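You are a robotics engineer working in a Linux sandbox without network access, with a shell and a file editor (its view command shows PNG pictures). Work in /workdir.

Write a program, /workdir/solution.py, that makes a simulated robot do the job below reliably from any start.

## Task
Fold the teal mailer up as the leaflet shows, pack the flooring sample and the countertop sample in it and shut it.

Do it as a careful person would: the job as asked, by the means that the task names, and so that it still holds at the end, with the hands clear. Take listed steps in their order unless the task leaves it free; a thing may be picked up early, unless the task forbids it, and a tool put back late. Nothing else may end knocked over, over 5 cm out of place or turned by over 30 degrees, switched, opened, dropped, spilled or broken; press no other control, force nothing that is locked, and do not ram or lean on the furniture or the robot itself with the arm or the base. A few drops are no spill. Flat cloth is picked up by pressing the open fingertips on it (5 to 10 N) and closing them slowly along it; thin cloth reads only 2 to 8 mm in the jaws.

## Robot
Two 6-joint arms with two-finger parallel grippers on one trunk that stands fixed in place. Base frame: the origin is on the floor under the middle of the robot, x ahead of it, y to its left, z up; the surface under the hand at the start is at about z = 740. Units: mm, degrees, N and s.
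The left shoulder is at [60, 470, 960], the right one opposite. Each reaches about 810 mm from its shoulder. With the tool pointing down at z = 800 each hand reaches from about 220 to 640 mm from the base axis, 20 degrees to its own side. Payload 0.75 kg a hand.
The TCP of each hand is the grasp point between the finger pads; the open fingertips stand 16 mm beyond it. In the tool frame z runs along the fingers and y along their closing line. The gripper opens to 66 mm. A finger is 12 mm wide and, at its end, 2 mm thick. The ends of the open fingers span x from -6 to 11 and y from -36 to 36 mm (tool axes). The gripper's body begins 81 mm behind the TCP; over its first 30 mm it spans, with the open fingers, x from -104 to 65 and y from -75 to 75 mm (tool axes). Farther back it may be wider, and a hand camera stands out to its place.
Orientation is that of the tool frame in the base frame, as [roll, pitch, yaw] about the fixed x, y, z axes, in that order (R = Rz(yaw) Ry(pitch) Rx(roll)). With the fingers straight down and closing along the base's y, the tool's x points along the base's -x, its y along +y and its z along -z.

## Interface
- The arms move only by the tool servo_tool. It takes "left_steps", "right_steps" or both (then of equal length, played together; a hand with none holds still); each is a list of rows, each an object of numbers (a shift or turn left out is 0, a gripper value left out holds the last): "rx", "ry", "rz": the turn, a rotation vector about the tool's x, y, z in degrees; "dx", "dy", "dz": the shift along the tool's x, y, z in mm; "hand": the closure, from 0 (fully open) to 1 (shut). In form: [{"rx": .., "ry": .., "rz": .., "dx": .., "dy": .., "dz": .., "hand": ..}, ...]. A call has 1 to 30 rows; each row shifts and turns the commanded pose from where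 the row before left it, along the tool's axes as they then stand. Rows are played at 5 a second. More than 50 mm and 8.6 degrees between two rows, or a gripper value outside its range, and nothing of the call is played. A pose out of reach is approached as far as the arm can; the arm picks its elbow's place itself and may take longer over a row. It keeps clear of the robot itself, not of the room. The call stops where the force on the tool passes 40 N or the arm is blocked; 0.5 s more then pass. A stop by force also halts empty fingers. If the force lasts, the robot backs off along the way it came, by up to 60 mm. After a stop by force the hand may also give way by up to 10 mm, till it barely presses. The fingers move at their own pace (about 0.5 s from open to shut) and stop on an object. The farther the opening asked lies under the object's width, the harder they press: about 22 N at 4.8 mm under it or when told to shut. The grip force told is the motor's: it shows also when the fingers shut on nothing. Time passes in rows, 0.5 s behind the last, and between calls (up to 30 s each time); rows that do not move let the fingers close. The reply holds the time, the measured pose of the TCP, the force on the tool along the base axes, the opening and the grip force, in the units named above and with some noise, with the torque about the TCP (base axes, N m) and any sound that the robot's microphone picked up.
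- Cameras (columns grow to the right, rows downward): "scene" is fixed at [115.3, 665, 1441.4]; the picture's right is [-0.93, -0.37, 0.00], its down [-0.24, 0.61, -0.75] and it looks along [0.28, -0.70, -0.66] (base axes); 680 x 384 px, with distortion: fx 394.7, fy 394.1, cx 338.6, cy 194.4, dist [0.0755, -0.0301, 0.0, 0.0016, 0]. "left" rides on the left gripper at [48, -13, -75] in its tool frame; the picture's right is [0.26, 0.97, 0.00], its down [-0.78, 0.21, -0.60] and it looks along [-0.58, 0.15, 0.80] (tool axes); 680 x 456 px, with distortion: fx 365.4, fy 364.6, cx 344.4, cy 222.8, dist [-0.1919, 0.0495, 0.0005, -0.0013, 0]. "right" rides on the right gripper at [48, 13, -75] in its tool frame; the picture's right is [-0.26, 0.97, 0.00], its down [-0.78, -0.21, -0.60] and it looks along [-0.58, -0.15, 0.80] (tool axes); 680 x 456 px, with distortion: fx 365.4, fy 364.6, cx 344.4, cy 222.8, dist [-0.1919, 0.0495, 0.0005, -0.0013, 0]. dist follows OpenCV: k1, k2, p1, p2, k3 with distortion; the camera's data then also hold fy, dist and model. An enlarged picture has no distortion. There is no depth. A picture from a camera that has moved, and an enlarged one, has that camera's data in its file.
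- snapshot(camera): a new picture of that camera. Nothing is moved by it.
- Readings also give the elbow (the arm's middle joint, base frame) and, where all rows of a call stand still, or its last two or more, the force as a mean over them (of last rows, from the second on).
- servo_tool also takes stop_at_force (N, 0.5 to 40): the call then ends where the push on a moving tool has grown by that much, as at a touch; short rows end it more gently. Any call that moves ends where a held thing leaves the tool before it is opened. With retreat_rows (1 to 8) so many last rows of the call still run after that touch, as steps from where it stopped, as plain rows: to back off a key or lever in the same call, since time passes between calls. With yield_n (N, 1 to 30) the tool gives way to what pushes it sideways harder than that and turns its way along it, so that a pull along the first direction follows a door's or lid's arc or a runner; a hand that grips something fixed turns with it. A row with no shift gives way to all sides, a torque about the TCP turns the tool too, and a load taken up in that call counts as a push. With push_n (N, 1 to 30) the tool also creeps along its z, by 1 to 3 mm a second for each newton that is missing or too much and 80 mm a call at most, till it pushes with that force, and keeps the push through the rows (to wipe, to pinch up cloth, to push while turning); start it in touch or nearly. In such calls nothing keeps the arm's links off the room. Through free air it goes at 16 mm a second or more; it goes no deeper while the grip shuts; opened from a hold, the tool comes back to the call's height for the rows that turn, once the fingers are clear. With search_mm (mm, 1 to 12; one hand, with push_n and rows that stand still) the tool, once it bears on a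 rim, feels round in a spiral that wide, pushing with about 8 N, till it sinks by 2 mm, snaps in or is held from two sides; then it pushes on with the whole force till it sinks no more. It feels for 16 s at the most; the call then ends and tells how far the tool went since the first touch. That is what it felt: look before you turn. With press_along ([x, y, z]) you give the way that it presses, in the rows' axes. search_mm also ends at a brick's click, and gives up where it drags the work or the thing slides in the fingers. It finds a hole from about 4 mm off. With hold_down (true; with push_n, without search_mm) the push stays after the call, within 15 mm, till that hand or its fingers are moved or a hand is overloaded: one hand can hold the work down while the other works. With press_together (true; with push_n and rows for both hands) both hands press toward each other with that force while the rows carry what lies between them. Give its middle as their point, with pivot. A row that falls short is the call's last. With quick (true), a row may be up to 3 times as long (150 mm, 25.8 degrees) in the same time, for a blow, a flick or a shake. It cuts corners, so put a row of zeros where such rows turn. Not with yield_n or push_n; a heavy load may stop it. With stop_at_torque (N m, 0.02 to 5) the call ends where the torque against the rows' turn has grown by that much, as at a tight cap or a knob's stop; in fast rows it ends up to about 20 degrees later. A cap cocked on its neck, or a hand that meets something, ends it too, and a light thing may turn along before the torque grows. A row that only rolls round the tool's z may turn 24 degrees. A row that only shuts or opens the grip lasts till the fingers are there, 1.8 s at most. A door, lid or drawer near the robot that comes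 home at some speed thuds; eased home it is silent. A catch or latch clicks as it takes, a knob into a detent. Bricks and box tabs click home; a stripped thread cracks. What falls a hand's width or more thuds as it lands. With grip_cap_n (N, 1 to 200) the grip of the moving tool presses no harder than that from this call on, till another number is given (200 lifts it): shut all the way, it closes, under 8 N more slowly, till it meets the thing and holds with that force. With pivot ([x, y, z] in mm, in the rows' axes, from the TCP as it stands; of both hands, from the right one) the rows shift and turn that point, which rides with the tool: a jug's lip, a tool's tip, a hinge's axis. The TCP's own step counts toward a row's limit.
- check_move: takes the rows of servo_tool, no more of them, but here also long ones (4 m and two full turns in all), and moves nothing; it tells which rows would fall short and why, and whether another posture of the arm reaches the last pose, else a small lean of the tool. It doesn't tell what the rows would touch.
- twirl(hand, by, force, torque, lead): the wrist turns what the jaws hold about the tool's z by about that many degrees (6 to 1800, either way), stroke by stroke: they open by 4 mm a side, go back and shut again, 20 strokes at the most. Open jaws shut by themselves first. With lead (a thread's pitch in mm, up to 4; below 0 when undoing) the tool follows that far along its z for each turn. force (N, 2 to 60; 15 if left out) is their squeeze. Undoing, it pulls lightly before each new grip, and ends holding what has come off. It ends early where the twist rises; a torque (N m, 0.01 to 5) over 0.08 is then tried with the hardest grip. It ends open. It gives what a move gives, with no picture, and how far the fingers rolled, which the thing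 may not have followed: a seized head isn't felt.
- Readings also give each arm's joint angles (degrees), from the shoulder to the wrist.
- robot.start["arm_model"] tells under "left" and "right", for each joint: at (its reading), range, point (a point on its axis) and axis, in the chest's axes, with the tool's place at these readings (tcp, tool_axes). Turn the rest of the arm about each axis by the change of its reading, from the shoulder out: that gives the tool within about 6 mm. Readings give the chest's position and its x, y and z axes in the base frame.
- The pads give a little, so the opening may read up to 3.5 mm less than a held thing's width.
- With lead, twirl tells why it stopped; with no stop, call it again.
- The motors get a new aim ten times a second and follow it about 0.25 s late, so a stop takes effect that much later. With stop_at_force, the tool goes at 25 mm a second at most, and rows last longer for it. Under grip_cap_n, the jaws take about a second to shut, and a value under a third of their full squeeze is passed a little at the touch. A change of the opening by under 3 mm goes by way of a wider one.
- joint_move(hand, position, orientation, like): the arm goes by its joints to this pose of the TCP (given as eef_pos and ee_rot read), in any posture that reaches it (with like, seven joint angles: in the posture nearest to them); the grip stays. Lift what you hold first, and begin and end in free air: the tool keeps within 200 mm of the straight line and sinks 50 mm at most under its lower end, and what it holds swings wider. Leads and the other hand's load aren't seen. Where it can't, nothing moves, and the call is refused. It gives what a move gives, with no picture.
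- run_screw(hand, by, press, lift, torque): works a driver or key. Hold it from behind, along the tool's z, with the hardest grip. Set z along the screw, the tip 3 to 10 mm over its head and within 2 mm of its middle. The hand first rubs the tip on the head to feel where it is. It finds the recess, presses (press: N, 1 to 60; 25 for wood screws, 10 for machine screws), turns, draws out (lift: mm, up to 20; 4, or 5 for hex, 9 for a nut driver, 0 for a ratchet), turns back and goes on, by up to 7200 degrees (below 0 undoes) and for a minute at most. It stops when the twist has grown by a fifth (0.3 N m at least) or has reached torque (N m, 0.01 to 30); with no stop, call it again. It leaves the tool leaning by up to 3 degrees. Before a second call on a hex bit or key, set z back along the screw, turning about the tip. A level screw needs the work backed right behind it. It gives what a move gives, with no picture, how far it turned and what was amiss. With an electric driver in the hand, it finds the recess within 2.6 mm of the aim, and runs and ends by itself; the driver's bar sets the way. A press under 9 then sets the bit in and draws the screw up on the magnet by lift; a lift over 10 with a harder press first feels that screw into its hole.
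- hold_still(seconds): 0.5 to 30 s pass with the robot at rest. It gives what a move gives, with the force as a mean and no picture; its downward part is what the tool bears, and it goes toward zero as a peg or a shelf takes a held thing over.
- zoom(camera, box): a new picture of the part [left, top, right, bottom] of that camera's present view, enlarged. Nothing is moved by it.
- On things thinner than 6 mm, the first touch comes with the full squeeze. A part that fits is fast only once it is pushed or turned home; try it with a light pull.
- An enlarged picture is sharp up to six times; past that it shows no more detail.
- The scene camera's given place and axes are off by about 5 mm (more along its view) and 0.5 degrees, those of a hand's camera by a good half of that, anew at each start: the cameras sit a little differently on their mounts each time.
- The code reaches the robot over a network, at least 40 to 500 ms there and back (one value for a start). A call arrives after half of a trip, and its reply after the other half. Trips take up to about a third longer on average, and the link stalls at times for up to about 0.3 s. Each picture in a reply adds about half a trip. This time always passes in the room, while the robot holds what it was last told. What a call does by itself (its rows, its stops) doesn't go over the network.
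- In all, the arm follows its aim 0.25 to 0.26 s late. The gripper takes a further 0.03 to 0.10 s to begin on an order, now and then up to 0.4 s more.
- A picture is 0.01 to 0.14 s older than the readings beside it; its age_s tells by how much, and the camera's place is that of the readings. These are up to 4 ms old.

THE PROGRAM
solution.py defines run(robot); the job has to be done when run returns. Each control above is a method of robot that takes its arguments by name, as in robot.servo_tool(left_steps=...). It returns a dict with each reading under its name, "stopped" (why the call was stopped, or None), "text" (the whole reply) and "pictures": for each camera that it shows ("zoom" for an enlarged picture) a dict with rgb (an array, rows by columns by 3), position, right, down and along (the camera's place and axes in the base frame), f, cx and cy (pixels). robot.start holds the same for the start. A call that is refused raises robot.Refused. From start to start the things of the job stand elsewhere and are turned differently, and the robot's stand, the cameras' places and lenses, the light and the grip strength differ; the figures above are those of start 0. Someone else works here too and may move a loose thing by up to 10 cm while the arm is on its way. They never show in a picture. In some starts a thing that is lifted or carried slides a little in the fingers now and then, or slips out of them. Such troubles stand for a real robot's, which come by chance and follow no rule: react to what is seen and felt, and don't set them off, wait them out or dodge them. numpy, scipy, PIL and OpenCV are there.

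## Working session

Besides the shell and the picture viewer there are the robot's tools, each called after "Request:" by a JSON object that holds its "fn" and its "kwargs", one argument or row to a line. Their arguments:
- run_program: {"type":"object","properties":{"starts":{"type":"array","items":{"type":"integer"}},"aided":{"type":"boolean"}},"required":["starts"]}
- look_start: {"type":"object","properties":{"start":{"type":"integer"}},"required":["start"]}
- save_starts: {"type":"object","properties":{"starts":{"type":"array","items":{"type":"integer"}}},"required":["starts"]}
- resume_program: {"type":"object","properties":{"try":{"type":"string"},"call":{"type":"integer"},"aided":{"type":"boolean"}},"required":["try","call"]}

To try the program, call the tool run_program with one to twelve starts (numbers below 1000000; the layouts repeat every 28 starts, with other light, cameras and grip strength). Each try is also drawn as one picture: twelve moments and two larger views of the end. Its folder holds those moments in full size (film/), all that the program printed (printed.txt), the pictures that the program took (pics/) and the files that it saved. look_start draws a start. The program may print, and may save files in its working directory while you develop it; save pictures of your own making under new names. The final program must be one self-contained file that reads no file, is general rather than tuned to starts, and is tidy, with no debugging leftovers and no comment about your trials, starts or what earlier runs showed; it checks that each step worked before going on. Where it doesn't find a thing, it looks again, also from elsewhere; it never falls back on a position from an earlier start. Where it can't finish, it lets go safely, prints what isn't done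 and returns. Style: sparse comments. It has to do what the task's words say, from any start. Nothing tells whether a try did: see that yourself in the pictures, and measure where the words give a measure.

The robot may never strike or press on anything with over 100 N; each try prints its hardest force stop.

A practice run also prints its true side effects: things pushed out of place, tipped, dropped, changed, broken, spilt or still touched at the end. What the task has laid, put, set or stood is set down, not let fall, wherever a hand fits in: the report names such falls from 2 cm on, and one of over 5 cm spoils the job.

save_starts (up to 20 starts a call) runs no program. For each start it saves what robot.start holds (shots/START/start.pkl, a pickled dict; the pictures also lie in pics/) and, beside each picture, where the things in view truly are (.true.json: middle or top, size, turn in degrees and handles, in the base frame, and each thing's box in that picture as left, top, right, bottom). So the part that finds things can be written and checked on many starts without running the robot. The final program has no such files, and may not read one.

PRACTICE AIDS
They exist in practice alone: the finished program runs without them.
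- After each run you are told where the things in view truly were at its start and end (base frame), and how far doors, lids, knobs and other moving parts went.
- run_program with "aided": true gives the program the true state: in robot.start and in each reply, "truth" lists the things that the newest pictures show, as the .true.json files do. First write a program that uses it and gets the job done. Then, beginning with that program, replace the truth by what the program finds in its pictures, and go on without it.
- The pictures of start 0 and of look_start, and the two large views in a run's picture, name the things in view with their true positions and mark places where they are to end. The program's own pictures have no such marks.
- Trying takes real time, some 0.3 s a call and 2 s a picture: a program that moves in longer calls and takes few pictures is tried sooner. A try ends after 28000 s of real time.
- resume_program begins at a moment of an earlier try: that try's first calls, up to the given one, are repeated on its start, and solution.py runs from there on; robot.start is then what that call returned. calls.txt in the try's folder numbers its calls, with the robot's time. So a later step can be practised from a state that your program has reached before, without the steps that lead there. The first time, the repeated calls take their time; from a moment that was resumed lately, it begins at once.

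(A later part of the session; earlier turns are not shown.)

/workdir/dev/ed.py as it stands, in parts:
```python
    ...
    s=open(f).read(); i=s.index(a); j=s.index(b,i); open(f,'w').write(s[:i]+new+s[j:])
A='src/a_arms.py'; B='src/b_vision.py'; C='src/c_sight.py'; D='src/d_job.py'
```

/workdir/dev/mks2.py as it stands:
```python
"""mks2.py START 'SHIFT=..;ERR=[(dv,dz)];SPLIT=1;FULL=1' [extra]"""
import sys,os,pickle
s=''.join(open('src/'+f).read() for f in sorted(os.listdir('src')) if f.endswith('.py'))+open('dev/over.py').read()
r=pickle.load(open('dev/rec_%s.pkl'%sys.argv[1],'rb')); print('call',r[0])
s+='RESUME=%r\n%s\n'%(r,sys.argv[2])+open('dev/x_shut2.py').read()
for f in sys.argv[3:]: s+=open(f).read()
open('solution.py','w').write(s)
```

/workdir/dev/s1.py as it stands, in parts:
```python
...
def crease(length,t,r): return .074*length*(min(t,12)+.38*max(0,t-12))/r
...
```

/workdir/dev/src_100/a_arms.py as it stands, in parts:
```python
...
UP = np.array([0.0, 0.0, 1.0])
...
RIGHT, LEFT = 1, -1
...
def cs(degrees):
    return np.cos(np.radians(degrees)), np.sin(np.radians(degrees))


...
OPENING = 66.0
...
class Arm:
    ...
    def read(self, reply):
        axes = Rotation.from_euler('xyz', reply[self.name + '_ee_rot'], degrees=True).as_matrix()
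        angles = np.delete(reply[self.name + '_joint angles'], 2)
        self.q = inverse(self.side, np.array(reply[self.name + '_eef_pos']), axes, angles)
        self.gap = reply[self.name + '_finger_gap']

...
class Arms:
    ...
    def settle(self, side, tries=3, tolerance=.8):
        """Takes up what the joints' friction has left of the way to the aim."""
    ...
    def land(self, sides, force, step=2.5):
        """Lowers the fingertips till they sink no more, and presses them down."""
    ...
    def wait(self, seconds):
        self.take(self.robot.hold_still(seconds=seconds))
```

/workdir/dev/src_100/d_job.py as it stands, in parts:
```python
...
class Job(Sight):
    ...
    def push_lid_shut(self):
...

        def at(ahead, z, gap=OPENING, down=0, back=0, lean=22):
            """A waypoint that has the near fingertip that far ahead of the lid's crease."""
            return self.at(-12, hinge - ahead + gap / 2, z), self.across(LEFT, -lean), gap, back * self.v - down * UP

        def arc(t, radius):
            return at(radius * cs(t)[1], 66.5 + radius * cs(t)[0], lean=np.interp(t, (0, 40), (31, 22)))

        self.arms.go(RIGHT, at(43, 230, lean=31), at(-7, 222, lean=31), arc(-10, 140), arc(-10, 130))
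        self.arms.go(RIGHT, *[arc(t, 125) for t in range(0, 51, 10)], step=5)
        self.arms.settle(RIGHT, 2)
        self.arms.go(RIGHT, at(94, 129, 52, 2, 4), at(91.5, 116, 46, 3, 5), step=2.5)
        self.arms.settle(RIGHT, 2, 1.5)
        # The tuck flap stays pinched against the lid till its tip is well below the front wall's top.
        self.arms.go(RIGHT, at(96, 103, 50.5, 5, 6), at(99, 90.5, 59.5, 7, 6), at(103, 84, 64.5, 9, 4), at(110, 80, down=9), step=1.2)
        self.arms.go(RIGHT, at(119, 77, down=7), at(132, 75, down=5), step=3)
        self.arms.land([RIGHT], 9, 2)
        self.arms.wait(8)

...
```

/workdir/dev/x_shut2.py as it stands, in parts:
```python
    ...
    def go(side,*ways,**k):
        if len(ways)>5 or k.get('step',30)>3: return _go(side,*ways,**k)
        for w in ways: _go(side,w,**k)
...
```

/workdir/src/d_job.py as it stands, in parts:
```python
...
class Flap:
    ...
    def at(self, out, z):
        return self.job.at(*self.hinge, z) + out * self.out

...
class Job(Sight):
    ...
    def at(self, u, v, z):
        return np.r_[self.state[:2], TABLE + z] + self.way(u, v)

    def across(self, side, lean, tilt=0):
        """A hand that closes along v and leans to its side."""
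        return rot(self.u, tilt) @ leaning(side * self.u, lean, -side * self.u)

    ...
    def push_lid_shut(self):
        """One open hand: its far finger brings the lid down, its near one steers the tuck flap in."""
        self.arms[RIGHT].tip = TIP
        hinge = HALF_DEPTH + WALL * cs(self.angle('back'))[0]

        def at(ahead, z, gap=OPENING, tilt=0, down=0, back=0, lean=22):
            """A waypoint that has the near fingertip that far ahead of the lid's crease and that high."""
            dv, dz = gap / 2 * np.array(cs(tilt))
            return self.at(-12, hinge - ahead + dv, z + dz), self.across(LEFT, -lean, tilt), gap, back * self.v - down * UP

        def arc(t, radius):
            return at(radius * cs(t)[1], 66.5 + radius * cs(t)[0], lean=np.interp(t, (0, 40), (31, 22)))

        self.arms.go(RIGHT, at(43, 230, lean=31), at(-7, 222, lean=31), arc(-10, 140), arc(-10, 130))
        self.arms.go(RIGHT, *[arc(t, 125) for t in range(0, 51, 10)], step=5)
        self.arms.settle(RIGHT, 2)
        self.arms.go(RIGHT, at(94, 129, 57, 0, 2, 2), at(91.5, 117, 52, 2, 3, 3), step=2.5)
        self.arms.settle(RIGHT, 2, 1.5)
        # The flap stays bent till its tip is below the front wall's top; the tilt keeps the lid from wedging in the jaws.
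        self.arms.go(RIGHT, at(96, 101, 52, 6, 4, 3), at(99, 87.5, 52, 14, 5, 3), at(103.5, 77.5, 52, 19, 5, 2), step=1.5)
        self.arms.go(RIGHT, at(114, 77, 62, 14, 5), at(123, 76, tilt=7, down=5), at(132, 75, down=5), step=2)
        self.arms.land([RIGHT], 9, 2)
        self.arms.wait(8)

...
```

```bash
cd /workdir; d=$(ls runs | sort | tail -1); python3 dev/lg.py $d m 0 9999 | grep -E "lid_shut|lift|!!" | cut -c1-150 | sed -E 's/[^ ]*push_lid_shut/p/'
```

```text
789 p R(-11,119,201 e1,1,7 F-9,11,2 g64.8) M342,-1,741/-89/0   
790 p R(-14,-1,150 e-2,0,4 F-9,9,2 g65.0) M342,-1,741/-89/0 l=44 t=70  
791 p>settle R(-12,-2,145 e-0,-1,-2 F-3,0,5 g64.6) M342,-1,741/-89/0 l=45 t=78  
792 p>settle R(-12,-1,145 e-0,0,-2 F8,-8,1 g64.7) M342,-1,741/-89/0 t=80  
793 p R(-11,-3,128 e1,1,-1 F-0,1,5 g59.2) M342,-1,741/-89/0 l=35 t=109  
794 p R(-10,-3,114 e2,1,-4 F-1,1,6 g55.3) M342,-1,741/-89/0 l=42 t=119 Lw=95  
795 p>settle R(-11,-2,117 e1,1,-1 F-6,6,-2 g50.8) M342,-1,741/-89/0 b=86 l=39 t=122  
796 p>settle R(-12,-3,118 e-0,1,-0 F3,-1,6 g50.9) M342,-1,741/-89/0 b=88 l=36  
797 p R(-11,-7,105 e1,2,2 F-7,5,-1 g52.4) M341,-1,741/-89/0 b=91 l=39 t=128  
798 p R(-11,-9,96 e1,3,2 F-5,4,-0 g52.4) M339,-2,741/-90/0 l=45 t=132  
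799 p R(-11,-14,89 e1,3,3 F-7,5,1 g55.3) M337,-2,741/-91/0 l=52 t=130  
800 p R(-11,-19,85 e1,4,0 F3,1,5 g60.2) M336,-2,741/-92/0 l=58 t=125  
801 p R(-11,-22,83 e1,6,3 F8,-3,8 g64.3) M336,-2,741/-92/0 l=66 t=119  
802 p R(-11,-24,84 e1,13,9 F10,-1,12 g65.2) M336,-2,741/-92/0 l=68  
803 p>land R(-11,-24,84 e1,13,11 F11,-3,16 g65.1) M336,-2,741/-92/0   
804 p>land R(-11,-24,84 e1,13,13 F4,2,22 g65.2) M336,-2,741/-92/0   
805 p>land R(-11,-24,84 e0,0,1 F4,-4,13 g65.5) M336,-2,741/-92/0   
806 p>wait M336,-2,741/-92/0   
807 _trial>lift R(-9,-19,140 e2,1,0 F1,-0,-5 g66.1) L(-87,-10,139 e1,-3,-1 F1,-1,-5 g0.1) M339,-2,741/-91/0 l=41 t=78  
```

```bash
cd /workdir && python3 - <<'E'
f='src/d_job.py'; s=open(f).read()
a=s.index("        def at(ahead, z, gap=OPENING, tilt=0"); b=s.index("        self.arms.land([RIGHT], 9, 2)\n        self.arms.wait(8)")
s=s[:a]+'''        def at(ahead, z, gap=OPENING, down=0, back=0, lean=22):
            """A waypoint that has the near fingertip that far ahead of the lid's crease."""
            return self.at(-12, hinge - ahead + gap / 2, z), self.across(LEFT, -lean), gap, back * self.v - down * UP

        def arc(t, radius):
            return at(radius * cs(t)[1], 66.5 + radius * cs(t)[0], lean=np.interp(t, (0, 40), (31, 22)))

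        self.arms.go(RIGHT, at(43, 230, lean=31), at(-7, 222, lean=31), arc(-10, 140), arc(-10, 130))
        self.arms.go(RIGHT, *[arc(t, 125) for t in range(0, 51, 10)], step=5)
        self.arms.settle(RIGHT, 2)
        self.arms.go(RIGHT, at(94.5, 129, 54, 2, 3), at(92.5, 116, 48, 3, 4), step=2.5)
        self.arms.settle(RIGHT, 2, 1.5)
        # The tuck flap stays pinched against the lid till its tip is below the front wall's top.
        self.arms.go(RIGHT, at(97, 103, 53, 4, 5), at(100.5, 91, 62, 5, 5), at(105, 86.5, down=5, back=3), step=1.2)
        # The hand goes forward before it goes down, or the lid would wedge between the fingers.
        self.arms.go(RIGHT, at(123, 86, down=4), at(142, 84, down=3), at(140, 75, down=4), step=2.5)
'''+s[b:]
open(f,'w').write(s)
E
python3 dev/mks2.py 122 'SHIFT={1:1.0,-1:.6};ERR=[(4,-3)];SPLIT=1;FULL=0' && python3 dev/dry2.py 122 | tail -2
```

```text
call 773
shut ..811 63s rreach=22@go:1832
real 1 t 63
```

Request:
{"fn": "resume_program", "kwargs": {
  "try": "100_start122",
  "call": 773,
  "aided": true
}}

```text
start 122: the program ran to its end; ended at 1341 s after 35 calls; force stops 0; side effects: mailer lid is still touched; mailer flap is still touched; picture: runs/104_start122/film.png
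truly, at the start (base frame, mm): teal mailer middle [366.0, -87.0, 741.0], turned -110.0 degrees; flooring sample middle [309.0, -405.0, 748.0], turned 111.0 degrees; teal mailer inside top [370.0, -89.0, 743.0], turned -110.0 degrees; countertop sample middle [348.0, 295.0, 748.0], turned 149.0 degrees; teal mailer right back ear middle [410.0, -225.0, 741.0], turned to 0.0 degrees (shut 90.0, open 0.0); teal mailer right lid wing middle [497.0, -246.0, 741.0], turned to 0.0 degrees (shut 90.0, open 0.0); teal mailer right wall top middle [312.0, -240.0, 741.0], turned to 0.0 degrees (shut 90.0, open 0.0); teal mailer right outer wall middle [324.0, -206.0, 741.0], turned to -0.0 degrees (shut 90.0, open 0.0); teal mailer right inner wall middle [300.0, -273.0, 741.0], turned to 0.0 degrees (shut 90.0, open 0.0); teal mailer back wall middle [450.0, -117.0, 741.0], turned to -0.0 degrees (shut 90.0, open 0.0); teal mailer lid middle [532.0, -146.0, 741.0], turned to -0.0 degrees (shut 90.0, open 0.0); teal mailer right front ear middle [245.0, -167.0, 741.0], turned to -0.0 degrees (shut 90.0, open 0.0); teal mailer tuck flap middle [611.0, -174.0, 741.0], turned to -0.0 degrees (shut 90.0, open 0.0); teal mailer left front ear middle [322.0, 50.0, 741.0], turned to -0.0 degrees (shut 90.0, open 0.0); teal mailer front wall middle [283.0, -58.0, 741.0], turned to 0.0 degrees (shut 90.0, open 0.0); teal mailer left outer wall middle [408.0, 31.0, 741.0], turned to -0.0 degrees (shut 90.0, open 0.0)
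truly, at the end (base frame, mm): teal mailer middle [312.0, 2.0, 742.0], turned -100.0 degrees; flooring sample middle [316.0, -5.0, 751.0], turned 81.0 degrees; teal mailer inside top [316.0, 1.0, 743.0], turned -100.0 degrees; countertop sample middle [317.0, 5.0, 767.0], turned -99.0 degrees; teal mailer tuck flap middle [310.0, 3.0, 897.0], turned to 101.7 degrees (shut 90.0, open 0.0); teal mailer left lid wing middle [341.0, 78.0, 852.0], turned to 94.9 degrees (shut 90.0, open 0.0); teal mailer lid middle [351.0, -4.0, 859.0], turned to 16.2 degrees (shut 90.0, open 0.0); teal mailer left wall top middle [327.0, 91.0, 806.0], turned to 92.6 degrees (shut 90.0, open 0.0); teal mailer right lid wing middle [315.0, -79.0, 852.0], turned to 95.1 degrees (shut 90.0, open 0.0); teal mailer left outer wall middle [328.0, 94.0, 774.0], turned to 89.6 degrees (shut 90.0, open 0.0); teal mailer left inner wall middle [327.0, 87.0, 774.0], turned to 86.8 degrees (shut 90.0, open 0.0); teal mailer right wall top middle [297.0, -87.0, 806.0], turned to 91.3 degrees (shut 90.0, open 0.0); teal mailer back wall middle [368.0, -7.0, 774.0], turned to 91.1 degrees (shut 90.0, open 0.0); teal mailer front wall middle [256.0, 12.0, 774.0], turned to 88.4 degrees (shut 90.0, open 0.0); teal mailer right inner wall middle [298.0, -83.0, 774.0], turned to 88.0 degrees (shut 90.0, open 0.0); teal mailer right outer wall middle [297.0, -90.0, 774.0], turned to 89.6 degrees (shut 90.0, open 0.0)
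truly, parts that move: teal mailer right back ear turns from 90 (shut) to 0 (open) degrees: 0 at the start, 0 to 89.6 on the way, 89.6 at the end; teal mailer right lid wing turns from 90 (shut) to 0 (open) degrees: 0 at the start, 0 to 96.4 on the way, 95.1 at the end; teal mailer right wall top turns from 90 (shut) to 0 (open) degrees: 0 at the start, 0 to 91.5 on the way, 91.3 at the end; teal mailer right outer wall turns from 90 (shut) to 0 (open) degrees: -0 at the start, -0 to 89.6 on the way, 89.6 at the end; teal mailer right inner wall turns from 90 (shut) to 0 (open) degrees: 0 at the start, 0 to 88 on the way, 88 at the end; teal mailer back wall turns from 90 (shut) to 0 (open) degrees: -0 at the start, -0 to 91.2 on the way, 91.1 at the end; teal mailer lid turns from 90 (shut) to 0 (open) degrees: -0 at the start, -9.8 to 49.3 on the way, 16.2 at the end; teal mailer right front ear turns from 90 (shut) to 0 (open) degrees: -0 at the start, -0 to 89.5 on the way, 89.5 at the end
{'tuck flap': 102, 'lid': 16, 'back wall': 91, 'front wall': 88}
real 154 t 1341
```

```bash
cd /workdir; d=$(ls runs | sort | tail -1); python3 dev/lg.py $d m 0 9999 | grep -E "lid_shut|lift|!!" | cut -c1-150 | sed -E 's/[^ ]*push_lid_shut/p/'
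```

```text
789 p R(-11,119,201 e1,1,6 F-9,11,2 g64.8) M342,-1,741/-89/0   
790 p R(-13,-1,150 e-1,-0,3 F-10,9,1 g64.8) M342,-1,741/-89/0 l=44 t=70  
791 p>settle R(-12,-2,145 e-0,-1,-2 F-3,2,5 g64.8) M342,-1,741/-89/0 l=45 t=77  
792 p>settle R(-12,-0,145 e-0,1,-2 F7,-5,2 g64.9) M342,-1,741/-89/0 t=80  
793 p R(-11,-5,126 e1,1,-3 F1,-1,4 g54.0) M341,-1,741/-89/0 l=37 t=111 Rw=95 Lw=95  
794 p R(-10,-3,113 e2,4,-3 F-1,0,5 g46.9) M341,-1,741/-89/0 b=88 l=41 t=129  
795 p>settle R(-11,-4,117 e1,3,1 F2,0,-0 g51.2) M341,-1,741/-89/0 b=90 l=35 t=124  
796 p>settle R(-11,-5,117 e1,2,1 F-6,7,-2 g46.9) M341,-1,741/-89/0 l=36 t=127  
797 p R(-11,-6,101 e1,2,-2 F-1,2,9 g52.0) M341,-1,741/-89/0 b=91 l=45 t=132  
798 p R(-11,-4,89 e1,4,-2 F-1,4,6 g62.3) M338,-2,741/-90/0 l=48 t=134  
799 p R(-11,-4,86 e1,6,-0 F0,5,11 g66.0) M338,-2,741/-90/0 t=132  
800 p R(-8,-17,88 e4,12,2 F-6,12,0 g66.0) M326,-3,741/-96/0 t=130  
801 p R(-9,-34,90 e3,13,6 F-7,14,1 g66.0) M311,0,741/-103/0   
802 p R(-9,-33,89 e3,12,14 F14,-4,22 g66.0) M311,0,741/-103/0 l=49  
803 p>land R(-10,-33,89 e2,12,16 F13,-2,24 g66.0) M312,0,741/-102/0   
804 p>land R(-11,-33,89 e1,13,18 F12,-3,24 g66.0) M312,1,741/-102/0   
805 p>land R(-10,-32,90 e1,1,1 F4,-3,15 g66.0) M312,1,741/-102/0 l=48  
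806 p>wait M312,1,741/-102/0   
807 _trial>lift R(-11,-28,140 e-0,1,0 F1,-0,-6 g65.5) L(-86,-10,138 e1,-2,-2 F-0,-1,-5 g0.1) M312,2,741/-100/0 l=16 t=103  
```

```bash
cd /workdir && python3 - <<'E'
f='src/d_job.py'; s=open(f).read()
a=s.index("        self.arms.go(RIGHT, at(94.5, 129, 54, 2, 3)"); b=s.index("        self.arms.land([RIGHT], 9, 2)\n        self.arms.wait(8)")
s=s[:a]+'''        self.arms.go(RIGHT, at(96.5, 129, 53, 2, 2), at(94.5, 116, 47, 3, 3), step=2.5)
        self.arms.settle(RIGHT, 2, 1.5)
        # The tuck flap stays pinched against the lid till its tip is well below the front wall's top.
        self.arms.go(RIGHT, at(97.5, 103, 51, 5, 4), at(100.5, 90.5, 60, 7, 4), at(105, 84, 65, 9, 2), at(112, 80, down=9), step=1.2)
        self.arms.go(RIGHT, at(121, 77, down=7), at(134, 75, down=5), step=3)
'''+s[b:]
open(f,'w').write(s)
E
python3 dev/mk.py && python3 dev/dry2.py 122 | tail -2; python3 dev/mk.py final && cp solution.py dev/sol_105.py && diff dev/sol_100.py solution.py; python3 -c "import solution"; grep -nE "open\(|pickle|truth" solution.py | grep -v reopen
```

```text
shutting the lid ..516 118s 
real 11 t 1148
1648c1648
<         self.arms.go(RIGHT, at(94, 129, 52, 2, 4), at(91.5, 116, 46, 3, 5), step=2.5)
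---
>         self.arms.go(RIGHT, at(96.5, 129, 53, 2, 2), at(94.5, 116, 47, 3, 3), step=2.5)
1651,1652c1651,1652
<         self.arms.go(RIGHT, at(96, 103, 50.5, 5, 6), at(99, 90.5, 59.5, 7, 6), at(103, 84, 64.5, 9, 4), at(110, 80, down=9), step=1.2)
<         self.arms.go(RIGHT, at(119, 77, down=7), at(132, 75, down=5), step=3)
---
>         self.arms.go(RIGHT, at(97.5, 103, 51, 5, 4), at(100.5, 90.5, 60, 7, 4), at(105, 84, 65, 9, 2), at(112, 80, down=9), step=1.2)
>         self.arms.go(RIGHT, at(121, 77, down=7), at(134, 75, down=5), step=3)
1666a1667,1677
>     def press_home(self):
>         """Presses the lid down again, as its tuck flap grips best between upright walls."""
>         self.stand_back(LEFT)
>         self.arms.go(RIGHT, (self.at(0, -32, 120), self.across(RIGHT, 20)), rest=1)
>         self.still_there()
>         self.arms.go(RIGHT, (self.at(0, -32, 90), self.across(RIGHT, 20)), step=12)
>         self.arms.go(RIGHT, (self.at(0, -32, 72), None, None, -4 * UP), step=3)
>         self.arms.land([RIGHT], 9, 2)
>         self.arms.wait(5)
>         self.arms.lift(RIGHT, height=140)
> 
1704a1716
>                 self.press_home()
1706c1718
<         self.until('shut the lid', action, self.is_shut, 5)
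---
>         self.until('shut the lid', action, self.is_shut, 6)
```

Request:
{"fn": "run_program", "kwargs": {
  "starts": [124,125,126,127,128,129,130,131,132,133]
}}

```text
start 124: the program ran to its end; ended at 1438 s after 828 calls; force stops 0; side effects: none; picture: runs/105_start124/film.png
truly, at the start (base frame, mm): teal mailer middle [322.0, -44.0, 741.0], turned -92.0 degrees; flooring sample middle [402.0, -410.0, 748.0], turned -54.0 degrees; teal mailer inside top [326.0, -45.0, 743.0], turned -92.0 degrees; countertop sample middle [360.0, 273.0, 748.0], turned 92.0 degrees; teal mailer left outer wall middle [325.0, 82.0, 741.0], turned to -0.0 degrees (shut 90.0, open 0.0); teal mailer left back ear middle [412.0, 68.0, 741.0], turned to 0.0 degrees (shut 90.0, open 0.0); teal mailer left wall top middle [326.0, 117.0, 741.0], turned to 0.0 degrees (shut 90.0, open 0.0); teal mailer left inner wall middle [327.0, 153.0, 741.0], turned to 0.0 degrees (shut 90.0, open 0.0); teal mailer left front ear middle [237.0, 73.0, 741.0], turned to -0.0 degrees (shut 90.0, open 0.0); teal mailer back wall middle [411.0, -47.0, 741.0], turned to -0.0 degrees (shut 90.0, open 0.0); teal mailer right inner wall middle [316.0, -241.0, 741.0], turned to 0.0 degrees (shut 90.0, open 0.0); teal mailer right wall top middle [317.0, -206.0, 741.0], turned to 0.0 degrees (shut 90.0, open 0.0); teal mailer left lid wing middle [501.0, 56.0, 741.0], turned to 0.0 degrees (shut 90.0, open 0.0); teal mailer front wall middle [233.0, -42.0, 741.0], turned to 0.0 degrees (shut 90.0, open 0.0); teal mailer right outer wall middle [318.0, -170.0, 741.0], turned to -0.0 degrees (shut 90.0, open 0.0); teal mailer lid middle [498.0, -49.0, 741.0], turned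 to -0.0 degrees (shut 90.0, open 0.0)
truly, at the end (base frame, mm): teal mailer middle [337.0, 2.0, 741.0], turned -95.0 degrees; model steps middle [345.0, 435.0, 748.0], turned -90.0 degrees; model bed middle [260.0, 415.0, 753.0], turned -90.0 degrees; model sofa middle [255.0, 490.0, 752.0], turned -90.0 degrees; model roof middle [475.0, 475.0, 763.0], turned -88.0 degrees; model porch middle [335.0, 525.0, 758.0], turned -90.0 degrees; teal mailer right wall top middle [328.0, -88.0, 806.0], turned to 91.8 degrees (shut 90.0, open 0.0); teal mailer left wall top middle [345.0, 92.0, 806.0], turned to 92.2 degrees (shut 90.0, open 0.0); teal mailer right outer wall middle [328.0, -91.0, 774.0], turned to 89.6 degrees (shut 90.0, open 0.0); teal mailer left outer wall middle [346.0, 95.0, 774.0], turned to 89.6 degrees (shut 90.0, open 0.0); teal mailer right lid wing middle [332.0, -80.0, 780.0], turned to 89.1 degrees (shut 90.0, open 0.0); teal mailer right inner wall middle [329.0, -84.0, 774.0], turned to 87.5 degrees (shut 90.0, open 0.0); teal mailer left inner wall middle [345.0, 88.0, 774.0], turned to 87.1 degrees (shut 90.0, open 0.0); teal mailer left lid wing middle [347.0, 79.0, 781.0], turned to 99.9 degrees (shut 90.0, open 0.0); model kitchen counter middle [255.0, 580.0, 756.0], turned -90.0 degrees; model tree middle [420.0, 600.0, 769.0], turned -90.0 degrees
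truly, parts that move: teal mailer left outer wall turns from 90 (shut) to 0 (open) degrees: -0 at the start, -0.2 to 90.9 on the way, 89.6 at the end; teal mailer left back ear turns from 90 (shut) to 0 (open) degrees: 0 at the start, 0 to 172 on the way, 89.5 at the end; teal mailer left wall top turns from 90 (shut) to 0 (open) degrees: 0 at the start, -0.3 to 94.4 on the way, 92.2 at the end; teal mailer left inner wall turns from 90 (shut) to 0 (open) degrees: 0 at the start, 0 to 109.4 on the way, 87.1 at the end; teal mailer left front ear turns from 90 (shut) to 0 (open) degrees: -0 at the start, -55.8 to 172 on the way, 89.5 at the end; teal mailer back wall turns from 90 (shut) to 0 (open) degrees: -0 at the start, -0.2 to 92.2 on the way, 89.2 at the end; teal mailer right inner wall turns from 90 (shut) to 0 (open) degrees: 0 at the start, 0 to 109.5 on the way, 87.5 at the end; teal mailer right wall top turns from 90 (shut) to 0 (open) degrees: 0 at the start, -0.3 to 98.1 on the way, 91.8 at the end
The mailer is folded, packed and shut.

start 125: the program ran to its end; ended at 1764 s after 975 calls; force stops 0; side effects: none; picture: runs/105_start125/film.png
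truly, at the start (base frame, mm): teal mailer middle [360.0, -5.0, 741.0], turned -123.0 degrees; flooring sample middle [360.0, -343.0, 748.0], turned 90.0 degrees; teal mailer inside top [363.0, -7.0, 743.0], turned -123.0 degrees; countertop sample middle [363.0, 391.0, 748.0], turned 24.0 degrees; teal mailer right back ear middle [370.0, -149.0, 741.0], turned to 0.0 degrees (shut 90.0, open 0.0); teal mailer right outer wall middle [290.0, -110.0, 741.0], turned to -0.0 degrees (shut 90.0, open 0.0); teal mailer right wall top middle [271.0, -140.0, 741.0], turned to 0.0 degrees (shut 90.0, open 0.0); teal mailer right inner wall middle [251.0, -169.0, 741.0], turned to 0.0 degrees (shut 90.0, open 0.0); teal mailer front wall middle [286.0, 44.0, 741.0], turned to 0.0 degrees (shut 90.0, open 0.0); teal mailer right lid wing middle [449.0, -190.0, 741.0], turned to 0.0 degrees (shut 90.0, open 0.0); teal mailer right front ear middle [223.0, -53.0, 741.0], turned to -0.0 degrees (shut 90.0, open 0.0); teal mailer left front ear middle [350.0, 139.0, 741.0], turned to -0.0 degrees (shut 90.0, open 0.0); teal mailer back wall middle [434.0, -54.0, 741.0], turned to -0.0 degrees (shut 90.0, open 0.0); teal mailer lid middle [507.0, -102.0, 741.0], turned to -0.0 degrees (shut 90.0, open 0.0); teal mailer left outer wall middle [429.0, 100.0, 741.0], turned to -0.0 degrees (shut 90.0, open 0.0); teal mailer left wall top middle [449.0, 130.0, 741.0], turned to 0.0 degrees (shut 90.0, open 0.0)
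truly, at the end (base frame, mm): teal mailer middle [335.0, -8.0, 741.0], turned -96.0 degrees; model steps middle [345.0, 485.0, 748.0], turned -90.0 degrees; model bed middle [260.0, 465.0, 753.0], turned -90.0 degrees; teal mailer right wall top middle [324.0, -98.0, 806.0], turned to 92.4 degrees (shut 90.0, open 0.0); teal mailer left wall top middle [345.0, 81.0, 806.0], turned to 92.3 degrees (shut 90.0, open 0.0); teal mailer right outer wall middle [324.0, -101.0, 774.0], turned to 89.6 degrees (shut 90.0, open 0.0); teal mailer right inner wall middle [325.0, -94.0, 774.0], turned to 87.0 degrees (shut 90.0, open 0.0); teal mailer right lid wing middle [329.0, -86.0, 780.0], turned to 99.2 degrees (shut 90.0, open 0.0); model sofa middle [255.0, 540.0, 752.0], turned -90.0 degrees; teal mailer left outer wall middle [345.0, 85.0, 774.0], turned to 89.6 degrees (shut 90.0, open 0.0); model roof middle [475.0, 525.0, 763.0], turned -88.0 degrees; teal mailer left inner wall middle [344.0, 78.0, 774.0], turned to 87.1 degrees (shut 90.0, open 0.0); teal mailer left lid wing middle [347.0, 71.0, 780.0], turned to 95.2 degrees (shut 90.0, open 0.0); model porch middle [335.0, 575.0, 758.0], turned -90.0 degrees; teal mailer lid middle [337.0, -8.0, 804.0], turned to 93.1 degrees (shut 90.0, open 0.0); model kitchen counter middle [255.0, 630.0, 756.0], turned -90.0 degrees
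truly, parts that move: teal mailer right back ear turns from 90 (shut) to 0 (open) degrees: 0 at the start, 0 to 172 on the way, 89.5 at the end; teal mailer right outer wall turns from 90 (shut) to 0 (open) degrees: -0 at the start, -0.2 to 90.8 on the way, 89.6 at the end; teal mailer right wall top turns from 90 (shut) to 0 (open) degrees: 0 at the start, -0.3 to 98.1 on the way, 92.4 at the end; teal mailer right inner wall turns from 90 (shut) to 0 (open) degrees: 0 at the start, -0.1 to 108.8 on the way, 87 at the end; teal mailer front wall turns from 90 (shut) to 0 (open) degrees: 0 at the start, 0 to 152.5 on the way, 91.2 at the end; teal mailer right lid wing turns from 90 (shut) to 0 (open) degrees: 0 at the start, 0 to 170 on the way, 99.2 at the end; teal mailer right front ear turns from 90 (shut) to 0 (open) degrees: -0 at the start, -50 to 172 on the way, 89.5 at the end; teal mailer left front ear turns from 90 (shut) to 0 (open) degrees: -0 at the start, -50 to 172 on the way, 89.5 at the end
The mailer is folded, packed and shut.

start 126: the program ran to its end; ended at 1576 s after 837 calls; force stops 0; side effects: none; picture: runs/105_start126/film.png
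truly, at the start (base frame, mm): teal mailer middle [324.0, -26.0, 741.0], turned -111.0 degrees; flooring sample middle [413.0, -332.0, 748.0], turned -70.0 degrees; teal mailer inside top [328.0, -28.0, 743.0], turned -111.0 degrees; countertop sample middle [383.0, 284.0, 748.0], turned -147.0 degrees; teal mailer right back ear middle [365.0, -165.0, 741.0], turned to 0.0 degrees (shut 90.0, open 0.0); teal mailer right lid wing middle [451.0, -189.0, 741.0], turned to 0.0 degrees (shut 90.0, open 0.0); teal mailer right outer wall middle [279.0, -144.0, 741.0], turned to -0.0 degrees (shut 90.0, open 0.0); teal mailer right wall top middle [266.0, -177.0, 741.0], turned to 0.0 degrees (shut 90.0, open 0.0); teal mailer right inner wall middle [253.0, -210.0, 741.0], turned to 0.0 degrees (shut 90.0, open 0.0); teal mailer back wall middle [408.0, -58.0, 741.0], turned to -0.0 degrees (shut 90.0, open 0.0); teal mailer lid middle [489.0, -90.0, 741.0], turned to -0.0 degrees (shut 90.0, open 0.0); teal mailer left front ear middle [284.0, 113.0, 741.0], turned to -0.0 degrees (shut 90.0, open 0.0); teal mailer front wall middle [242.0, 6.0, 741.0], turned to 0.0 degrees (shut 90.0, open 0.0); teal mailer left outer wall middle [370.0, 91.0, 741.0], turned to -0.0 degrees (shut 90.0, open 0.0); teal mailer tuck flap middle [567.0, -120.0, 741.0], turned to -0.0 degrees (shut 90.0, open 0.0); teal mailer left wall top middle [383.0, 125.0, 741.0], turned to 0.0 degrees (shut 90.0, open 0.0)
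truly, at the end (base frame, mm): teal mailer middle [337.0, 1.0, 741.0], turned -95.0 degrees; model steps middle [295.0, 435.0, 748.0], turned -90.0 degrees; model roof middle [425.0, 475.0, 763.0], turned -88.0 degrees; model bed middle [210.0, 415.0, 753.0], turned -90.0 degrees; teal mailer right wall top middle [329.0, -89.0, 806.0], turned to 92.1 degrees (shut 90.0, open 0.0); model porch middle [285.0, 525.0, 758.0], turned -90.0 degrees; teal mailer left wall top middle [345.0, 91.0, 806.0], turned to 93.2 degrees (shut 90.0, open 0.0); model sofa middle [205.0, 490.0, 752.0], turned -90.0 degrees; teal mailer right outer wall middle [328.0, -92.0, 774.0], turned to 89.6 degrees (shut 90.0, open 0.0); teal mailer left outer wall middle [345.0, 94.0, 774.0], turned to 89.6 degrees (shut 90.0, open 0.0); teal mailer right inner wall middle [329.0, -85.0, 774.0], turned to 87.3 degrees (shut 90.0, open 0.0); teal mailer right lid wing middle [333.0, -78.0, 780.0], turned to 96.6 degrees (shut 90.0, open 0.0); teal mailer left inner wall middle [344.0, 87.0, 774.0], turned to 86.2 degrees (shut 90.0, open 0.0); teal mailer left lid wing middle [347.0, 79.0, 780.0], turned to 96.8 degrees (shut 90.0, open 0.0); model tree middle [370.0, 600.0, 769.0], turned -90.0 degrees; model tree middle [450.0, 600.0, 769.0], turned -90.0 degrees
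truly, parts that move: teal mailer right back ear turns from 90 (shut) to 0 (open) degrees: 0 at the start, 0 to 172 on the way, 89.5 at the end; teal mailer right lid wing turns from 90 (shut) to 0 (open) degrees: 0 at the start, 0 to 166.7 on the way, 96.6 at the end; teal mailer right outer wall turns from 90 (shut) to 0 (open) degrees: -0 at the start, -0.2 to 90.7 on the way, 89.6 at the end; teal mailer right wall top turns from 90 (shut) to 0 (open) degrees: 0 at the start, -0.2 to 98.2 on the way, 92.1 at the end; teal mailer right inner wall turns from 90 (shut) to 0 (open) degrees: 0 at the start, 0 to 109 on the way, 87.3 at the end; teal mailer back wall turns from 90 (shut) to 0 (open) degrees: -0 at the start, -0.5 to 92.3 on the way, 89.2 at the end; teal mailer lid turns from 90 (shut) to 0 (open) degrees: -0 at the start, -59.8 to 97.5 on the way, 93.2 at the end; teal mailer left front ear turns from 90 (shut) to 0 (open) degrees: -0 at the start, -30.3 to 172 on the way, 89.5 at the end
The mailer is folded, packed and shut.

start 127: the program ran to its end; ended at 1550 s after 864 calls; force stops 0; side effects: none; picture: runs/105_start127/film.png
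truly, at the start (base frame, mm): teal mailer middle [307.0, 1.0, 741.0], turned -125.0 degrees; flooring sample middle [410.0, -291.0, 748.0], turned -167.0 degrees; teal mailer inside top [310.0, -1.0, 743.0], turned -125.0 degrees; countertop sample middle [362.0, 267.0, 748.0], turned 167.0 degrees; teal mailer right back ear middle [313.0, -143.0, 741.0], turned to 0.0 degrees (shut 90.0, open 0.0); teal mailer left front ear middle [301.0, 146.0, 741.0], turned to -0.0 degrees (shut 90.0, open 0.0); teal mailer right lid wing middle [391.0, -187.0, 741.0], turned to 0.0 degrees (shut 90.0, open 0.0); teal mailer left outer wall middle [379.0, 105.0, 741.0], turned to -0.0 degrees (shut 90.0, open 0.0); teal mailer left wall top middle [399.0, 134.0, 741.0], turned to 0.0 degrees (shut 90.0, open 0.0); teal mailer right outer wall middle [235.0, -102.0, 741.0], turned to -0.0 degrees (shut 90.0, open 0.0); teal mailer back wall middle [380.0, -50.0, 741.0], turned to -0.0 degrees (shut 90.0, open 0.0); teal mailer left inner wall middle [419.0, 163.0, 741.0], turned to 0.0 degrees (shut 90.0, open 0.0); teal mailer right wall top middle [214.0, -132.0, 741.0], turned to 0.0 degrees (shut 90.0, open 0.0); teal mailer lid middle [452.0, -100.0, 741.0], turned to -0.0 degrees (shut 90.0, open 0.0); teal mailer right inner wall middle [194.0, -161.0, 741.0], turned to 0.0 degrees (shut 90.0, open 0.0); teal mailer front wall middle [234.0, 52.0, 741.0], turned to 0.0 degrees (shut 90.0, open 0.0)
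truly, at the end (base frame, mm): teal mailer middle [341.0, 9.0, 741.0], turned -93.0 degrees; model steps middle [345.0, 485.0, 748.0], turned -90.0 degrees; model bed middle [260.0, 465.0, 753.0], turned -90.0 degrees; teal mailer left wall top middle [346.0, 99.0, 806.0], turned to 92.2 degrees (shut 90.0, open 0.0); teal mailer right wall top middle [335.0, -81.0, 806.0], turned to 90.8 degrees (shut 90.0, open 0.0); teal mailer left outer wall middle [346.0, 102.0, 774.0], turned to 89.6 degrees (shut 90.0, open 0.0); teal mailer left inner wall middle [346.0, 95.0, 774.0], turned to 87.2 degrees (shut 90.0, open 0.0); teal mailer left lid wing middle [349.0, 88.0, 780.0], turned to 96.8 degrees (shut 90.0, open 0.0); model roof middle [475.0, 525.0, 763.0], turned -88.0 degrees; model sofa middle [255.0, 540.0, 752.0], turned -90.0 degrees; teal mailer right outer wall middle [335.0, -84.0, 774.0], turned to 89.6 degrees (shut 90.0, open 0.0); model porch middle [335.0, 575.0, 758.0], turned -90.0 degrees; teal mailer right inner wall middle [336.0, -77.0, 774.0], turned to 88.6 degrees (shut 90.0, open 0.0); teal mailer lid middle [343.0, 9.0, 804.0], turned to 93.1 degrees (shut 90.0, open 0.0); model kitchen counter middle [255.0, 630.0, 756.0], turned -90.0 degrees; model tree middle [420.0, 650.0, 769.0], turned -90.0 degrees
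truly, parts that move: teal mailer right back ear turns from 90 (shut) to 0 (open) degrees: 0 at the start, 0 to 172 on the way, 89.5 at the end; teal mailer left front ear turns from 90 (shut) to 0 (open) degrees: -0 at the start, -36.4 to 172 on the way, 89.5 at the end; teal mailer right lid wing turns from 90 (shut) to 0 (open) degrees: 0 at the start, 0 to 163.3 on the way, 89.1 at the end; teal mailer left outer wall turns from 90 (shut) to 0 (open) degrees: -0 at the start, -0.2 to 90.9 on the way, 89.6 at the end; teal mailer left wall top turns from 90 (shut) to 0 (open) degrees: 0 at the start, -0.2 to 93.7 on the way, 92.2 at the end; teal mailer right outer wall turns from 90 (shut) to 0 (open) degrees: -0 at the start, -0.2 to 90.7 on the way, 89.6 at the end; teal mailer back wall turns from 90 (shut) to 0 (open) degrees: -0 at the start, -0.3 to 92.5 on the way, 89.3 at the end; teal mailer left inner wall turns from 90 (shut) to 0 (open) degrees: 0 at the start, -0.1 to 101.5 on the way, 87.2 at the end
The mailer is folded, packed and shut.

start 128: the program ran to its end; ended at 1346 s after 790 calls; force stops 0; side effects: none; picture: runs/105_start128/film.png
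truly, at the start (base frame, mm): teal mailer middle [311.0, 49.0, 741.0], turned -59.0 degrees; flooring sample middle [427.0, -344.0, 748.0], turned 152.0 degrees; teal mailer inside top [315.0, 51.0, 743.0], turned -59.0 degrees; countertop sample middle [309.0, 287.0, 748.0], turned 102.0 degrees; teal mailer left lid wing middle [408.0, 231.0, 741.0], turned to 0.0 degrees (shut 90.0, open 0.0); teal mailer left back ear middle [327.0, 193.0, 741.0], turned to 0.0 degrees (shut 90.0, open 0.0); teal mailer lid middle [463.0, 140.0, 741.0], turned to -0.0 degrees (shut 90.0, open 0.0); teal mailer back wall middle [388.0, 95.0, 741.0], turned to -0.0 degrees (shut 90.0, open 0.0); teal mailer tuck flap middle [534.0, 183.0, 741.0], turned to -0.0 degrees (shut 90.0, open 0.0); teal mailer left outer wall middle [246.0, 157.0, 741.0], turned to -0.0 degrees (shut 90.0, open 0.0); teal mailer left wall top middle [228.0, 188.0, 741.0], turned to 0.0 degrees (shut 90.0, open 0.0); teal mailer left inner wall middle [210.0, 218.0, 741.0], turned to 0.0 degrees (shut 90.0, open 0.0); teal mailer right lid wing middle [517.0, 49.0, 741.0], turned to 0.0 degrees (shut 90.0, open 0.0); teal mailer right front ear middle [296.0, -95.0, 741.0], turned to -0.0 degrees (shut 90.0, open 0.0); teal mailer right back ear middle [446.0, -4.0, 741.0], turned to 0.0 degrees (shut 90.0, open 0.0); teal mailer front wall middle [235.0, 3.0, 741.0], turned to 0.0 degrees (shut 90.0, open 0.0)
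truly, at the end (base frame, mm): teal mailer middle [344.0, 0.0, 741.0], turned -99.0 degrees; teal mailer right wall top middle [331.0, -90.0, 807.0], turned to 88.2 degrees (shut 90.0, open 0.0); teal mailer left wall top middle [358.0, 89.0, 807.0], turned to 88.9 degrees (shut 90.0, open 0.0); model steps middle [295.0, 535.0, 748.0], turned -90.0 degrees; teal mailer right outer wall middle [330.0, -93.0, 774.0], turned to 89.6 degrees (shut 90.0, open 0.0); teal mailer right inner wall middle [331.0, -86.0, 775.0], turned to 91.2 degrees (shut 90.0, open 0.0); teal mailer right lid wing middle [336.0, -78.0, 780.0], turned to 99.0 degrees (shut 90.0, open 0.0); teal mailer left outer wall middle [359.0, 92.0, 774.0], turned to 89.6 degrees (shut 90.0, open 0.0); teal mailer left inner wall middle [358.0, 85.0, 775.0], turned to 90.5 degrees (shut 90.0, open 0.0); model bed middle [210.0, 515.0, 753.0], turned -90.0 degrees; teal mailer left lid wing middle [360.0, 77.0, 780.0], turned to 97.3 degrees (shut 90.0, open 0.0); model roof middle [425.0, 575.0, 763.0], turned -88.0 degrees; teal mailer lid middle [347.0, -1.0, 804.0], turned to 93.2 degrees (shut 90.0, open 0.0); model porch middle [285.0, 625.0, 758.0], turned -90.0 degrees; model sofa middle [205.0, 590.0, 752.0], turned -90.0 degrees; teal mailer back wall middle [401.0, -9.0, 774.0], turned to 89.2 degrees (shut 90.0, open 0.0)
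truly, parts that move: teal mailer left lid wing turns from 90 (shut) to 0 (open) degrees: 0 at the start, 0 to 166.4 on the way, 97.3 at the end; teal mailer left back ear turns from 90 (shut) to 0 (open) degrees: 0 at the start, 0 to 172 on the way, 89.5 at the end; teal mailer lid turns from 90 (shut) to 0 (open) degrees: -0 at the start, -60.1 to 98.5 on the way, 93.2 at the end; teal mailer back wall turns from 90 (shut) to 0 (open) degrees: -0 at the start, -0.2 to 91.3 on the way, 89.2 at the end; teal mailer tuck flap turns from 90 (shut) to 0 (open) degrees: -0 at the start, -3.2 to 107 on the way, 86.3 at the end; teal mailer left outer wall turns from 90 (shut) to 0 (open) degrees: -0 at the start, -0.1 to 90.9 on the way, 89.6 at the end; teal mailer left wall top turns from 90 (shut) to 0 (open) degrees: 0 at the start, -0.8 to 91.1 on the way, 88.9 at the end; teal mailer left inner wall turns from 90 (shut) to 0 (open) degrees: 0 at the start, -0.1 to 109.5 on the way, 90.5 at the end
The mailer is folded, packed and shut.

start 129: the program ran to its end; ended at 1518 s after 795 calls; force stops 1, the hardest at 40 N; side effects: none; picture: runs/105_start129/film.png
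truly, at the start (base frame, mm): teal mailer middle [357.0, -156.0, 741.0], turned -59.0 degrees; flooring sample middle [280.0, -412.0, 748.0], turned 41.0 degrees; teal mailer inside top [360.0, -154.0, 743.0], turned -59.0 degrees; countertop sample middle [367.0, 248.0, 748.0], turned -45.0 degrees; teal mailer left inner wall middle [254.0, 12.0, 741.0], turned to 0.0 degrees (shut 90.0, open 0.0); teal mailer left wall top middle [273.0, -18.0, 741.0], turned to 0.0 degrees (shut 90.0, open 0.0); teal mailer right front ear middle [341.0, -300.0, 741.0], turned to -0.0 degrees (shut 90.0, open 0.0); teal mailer left outer wall middle [291.0, -49.0, 741.0], turned to -0.0 degrees (shut 90.0, open 0.0); teal mailer left back ear middle [372.0, -13.0, 741.0], turned to 0.0 degrees (shut 90.0, open 0.0); teal mailer right wall top middle [441.0, -295.0, 741.0], turned to 0.0 degrees (shut 90.0, open 0.0); teal mailer right outer wall middle [422.0, -264.0, 741.0], turned to -0.0 degrees (shut 90.0, open 0.0); teal mailer right inner wall middle [459.0, -325.0, 741.0], turned to 0.0 degrees (shut 90.0, open 0.0); teal mailer left front ear middle [222.0, -104.0, 741.0], turned to -0.0 degrees (shut 90.0, open 0.0); teal mailer left lid wing middle [453.0, 26.0, 741.0], turned to 0.0 degrees (shut 90.0, open 0.0); teal mailer front wall middle [281.0, -202.0, 741.0], turned to 0.0 degrees (shut 90.0, open 0.0); teal mailer back wall middle [433.0, -110.0, 741.0], turned to -0.0 degrees (shut 90.0, open 0.0)
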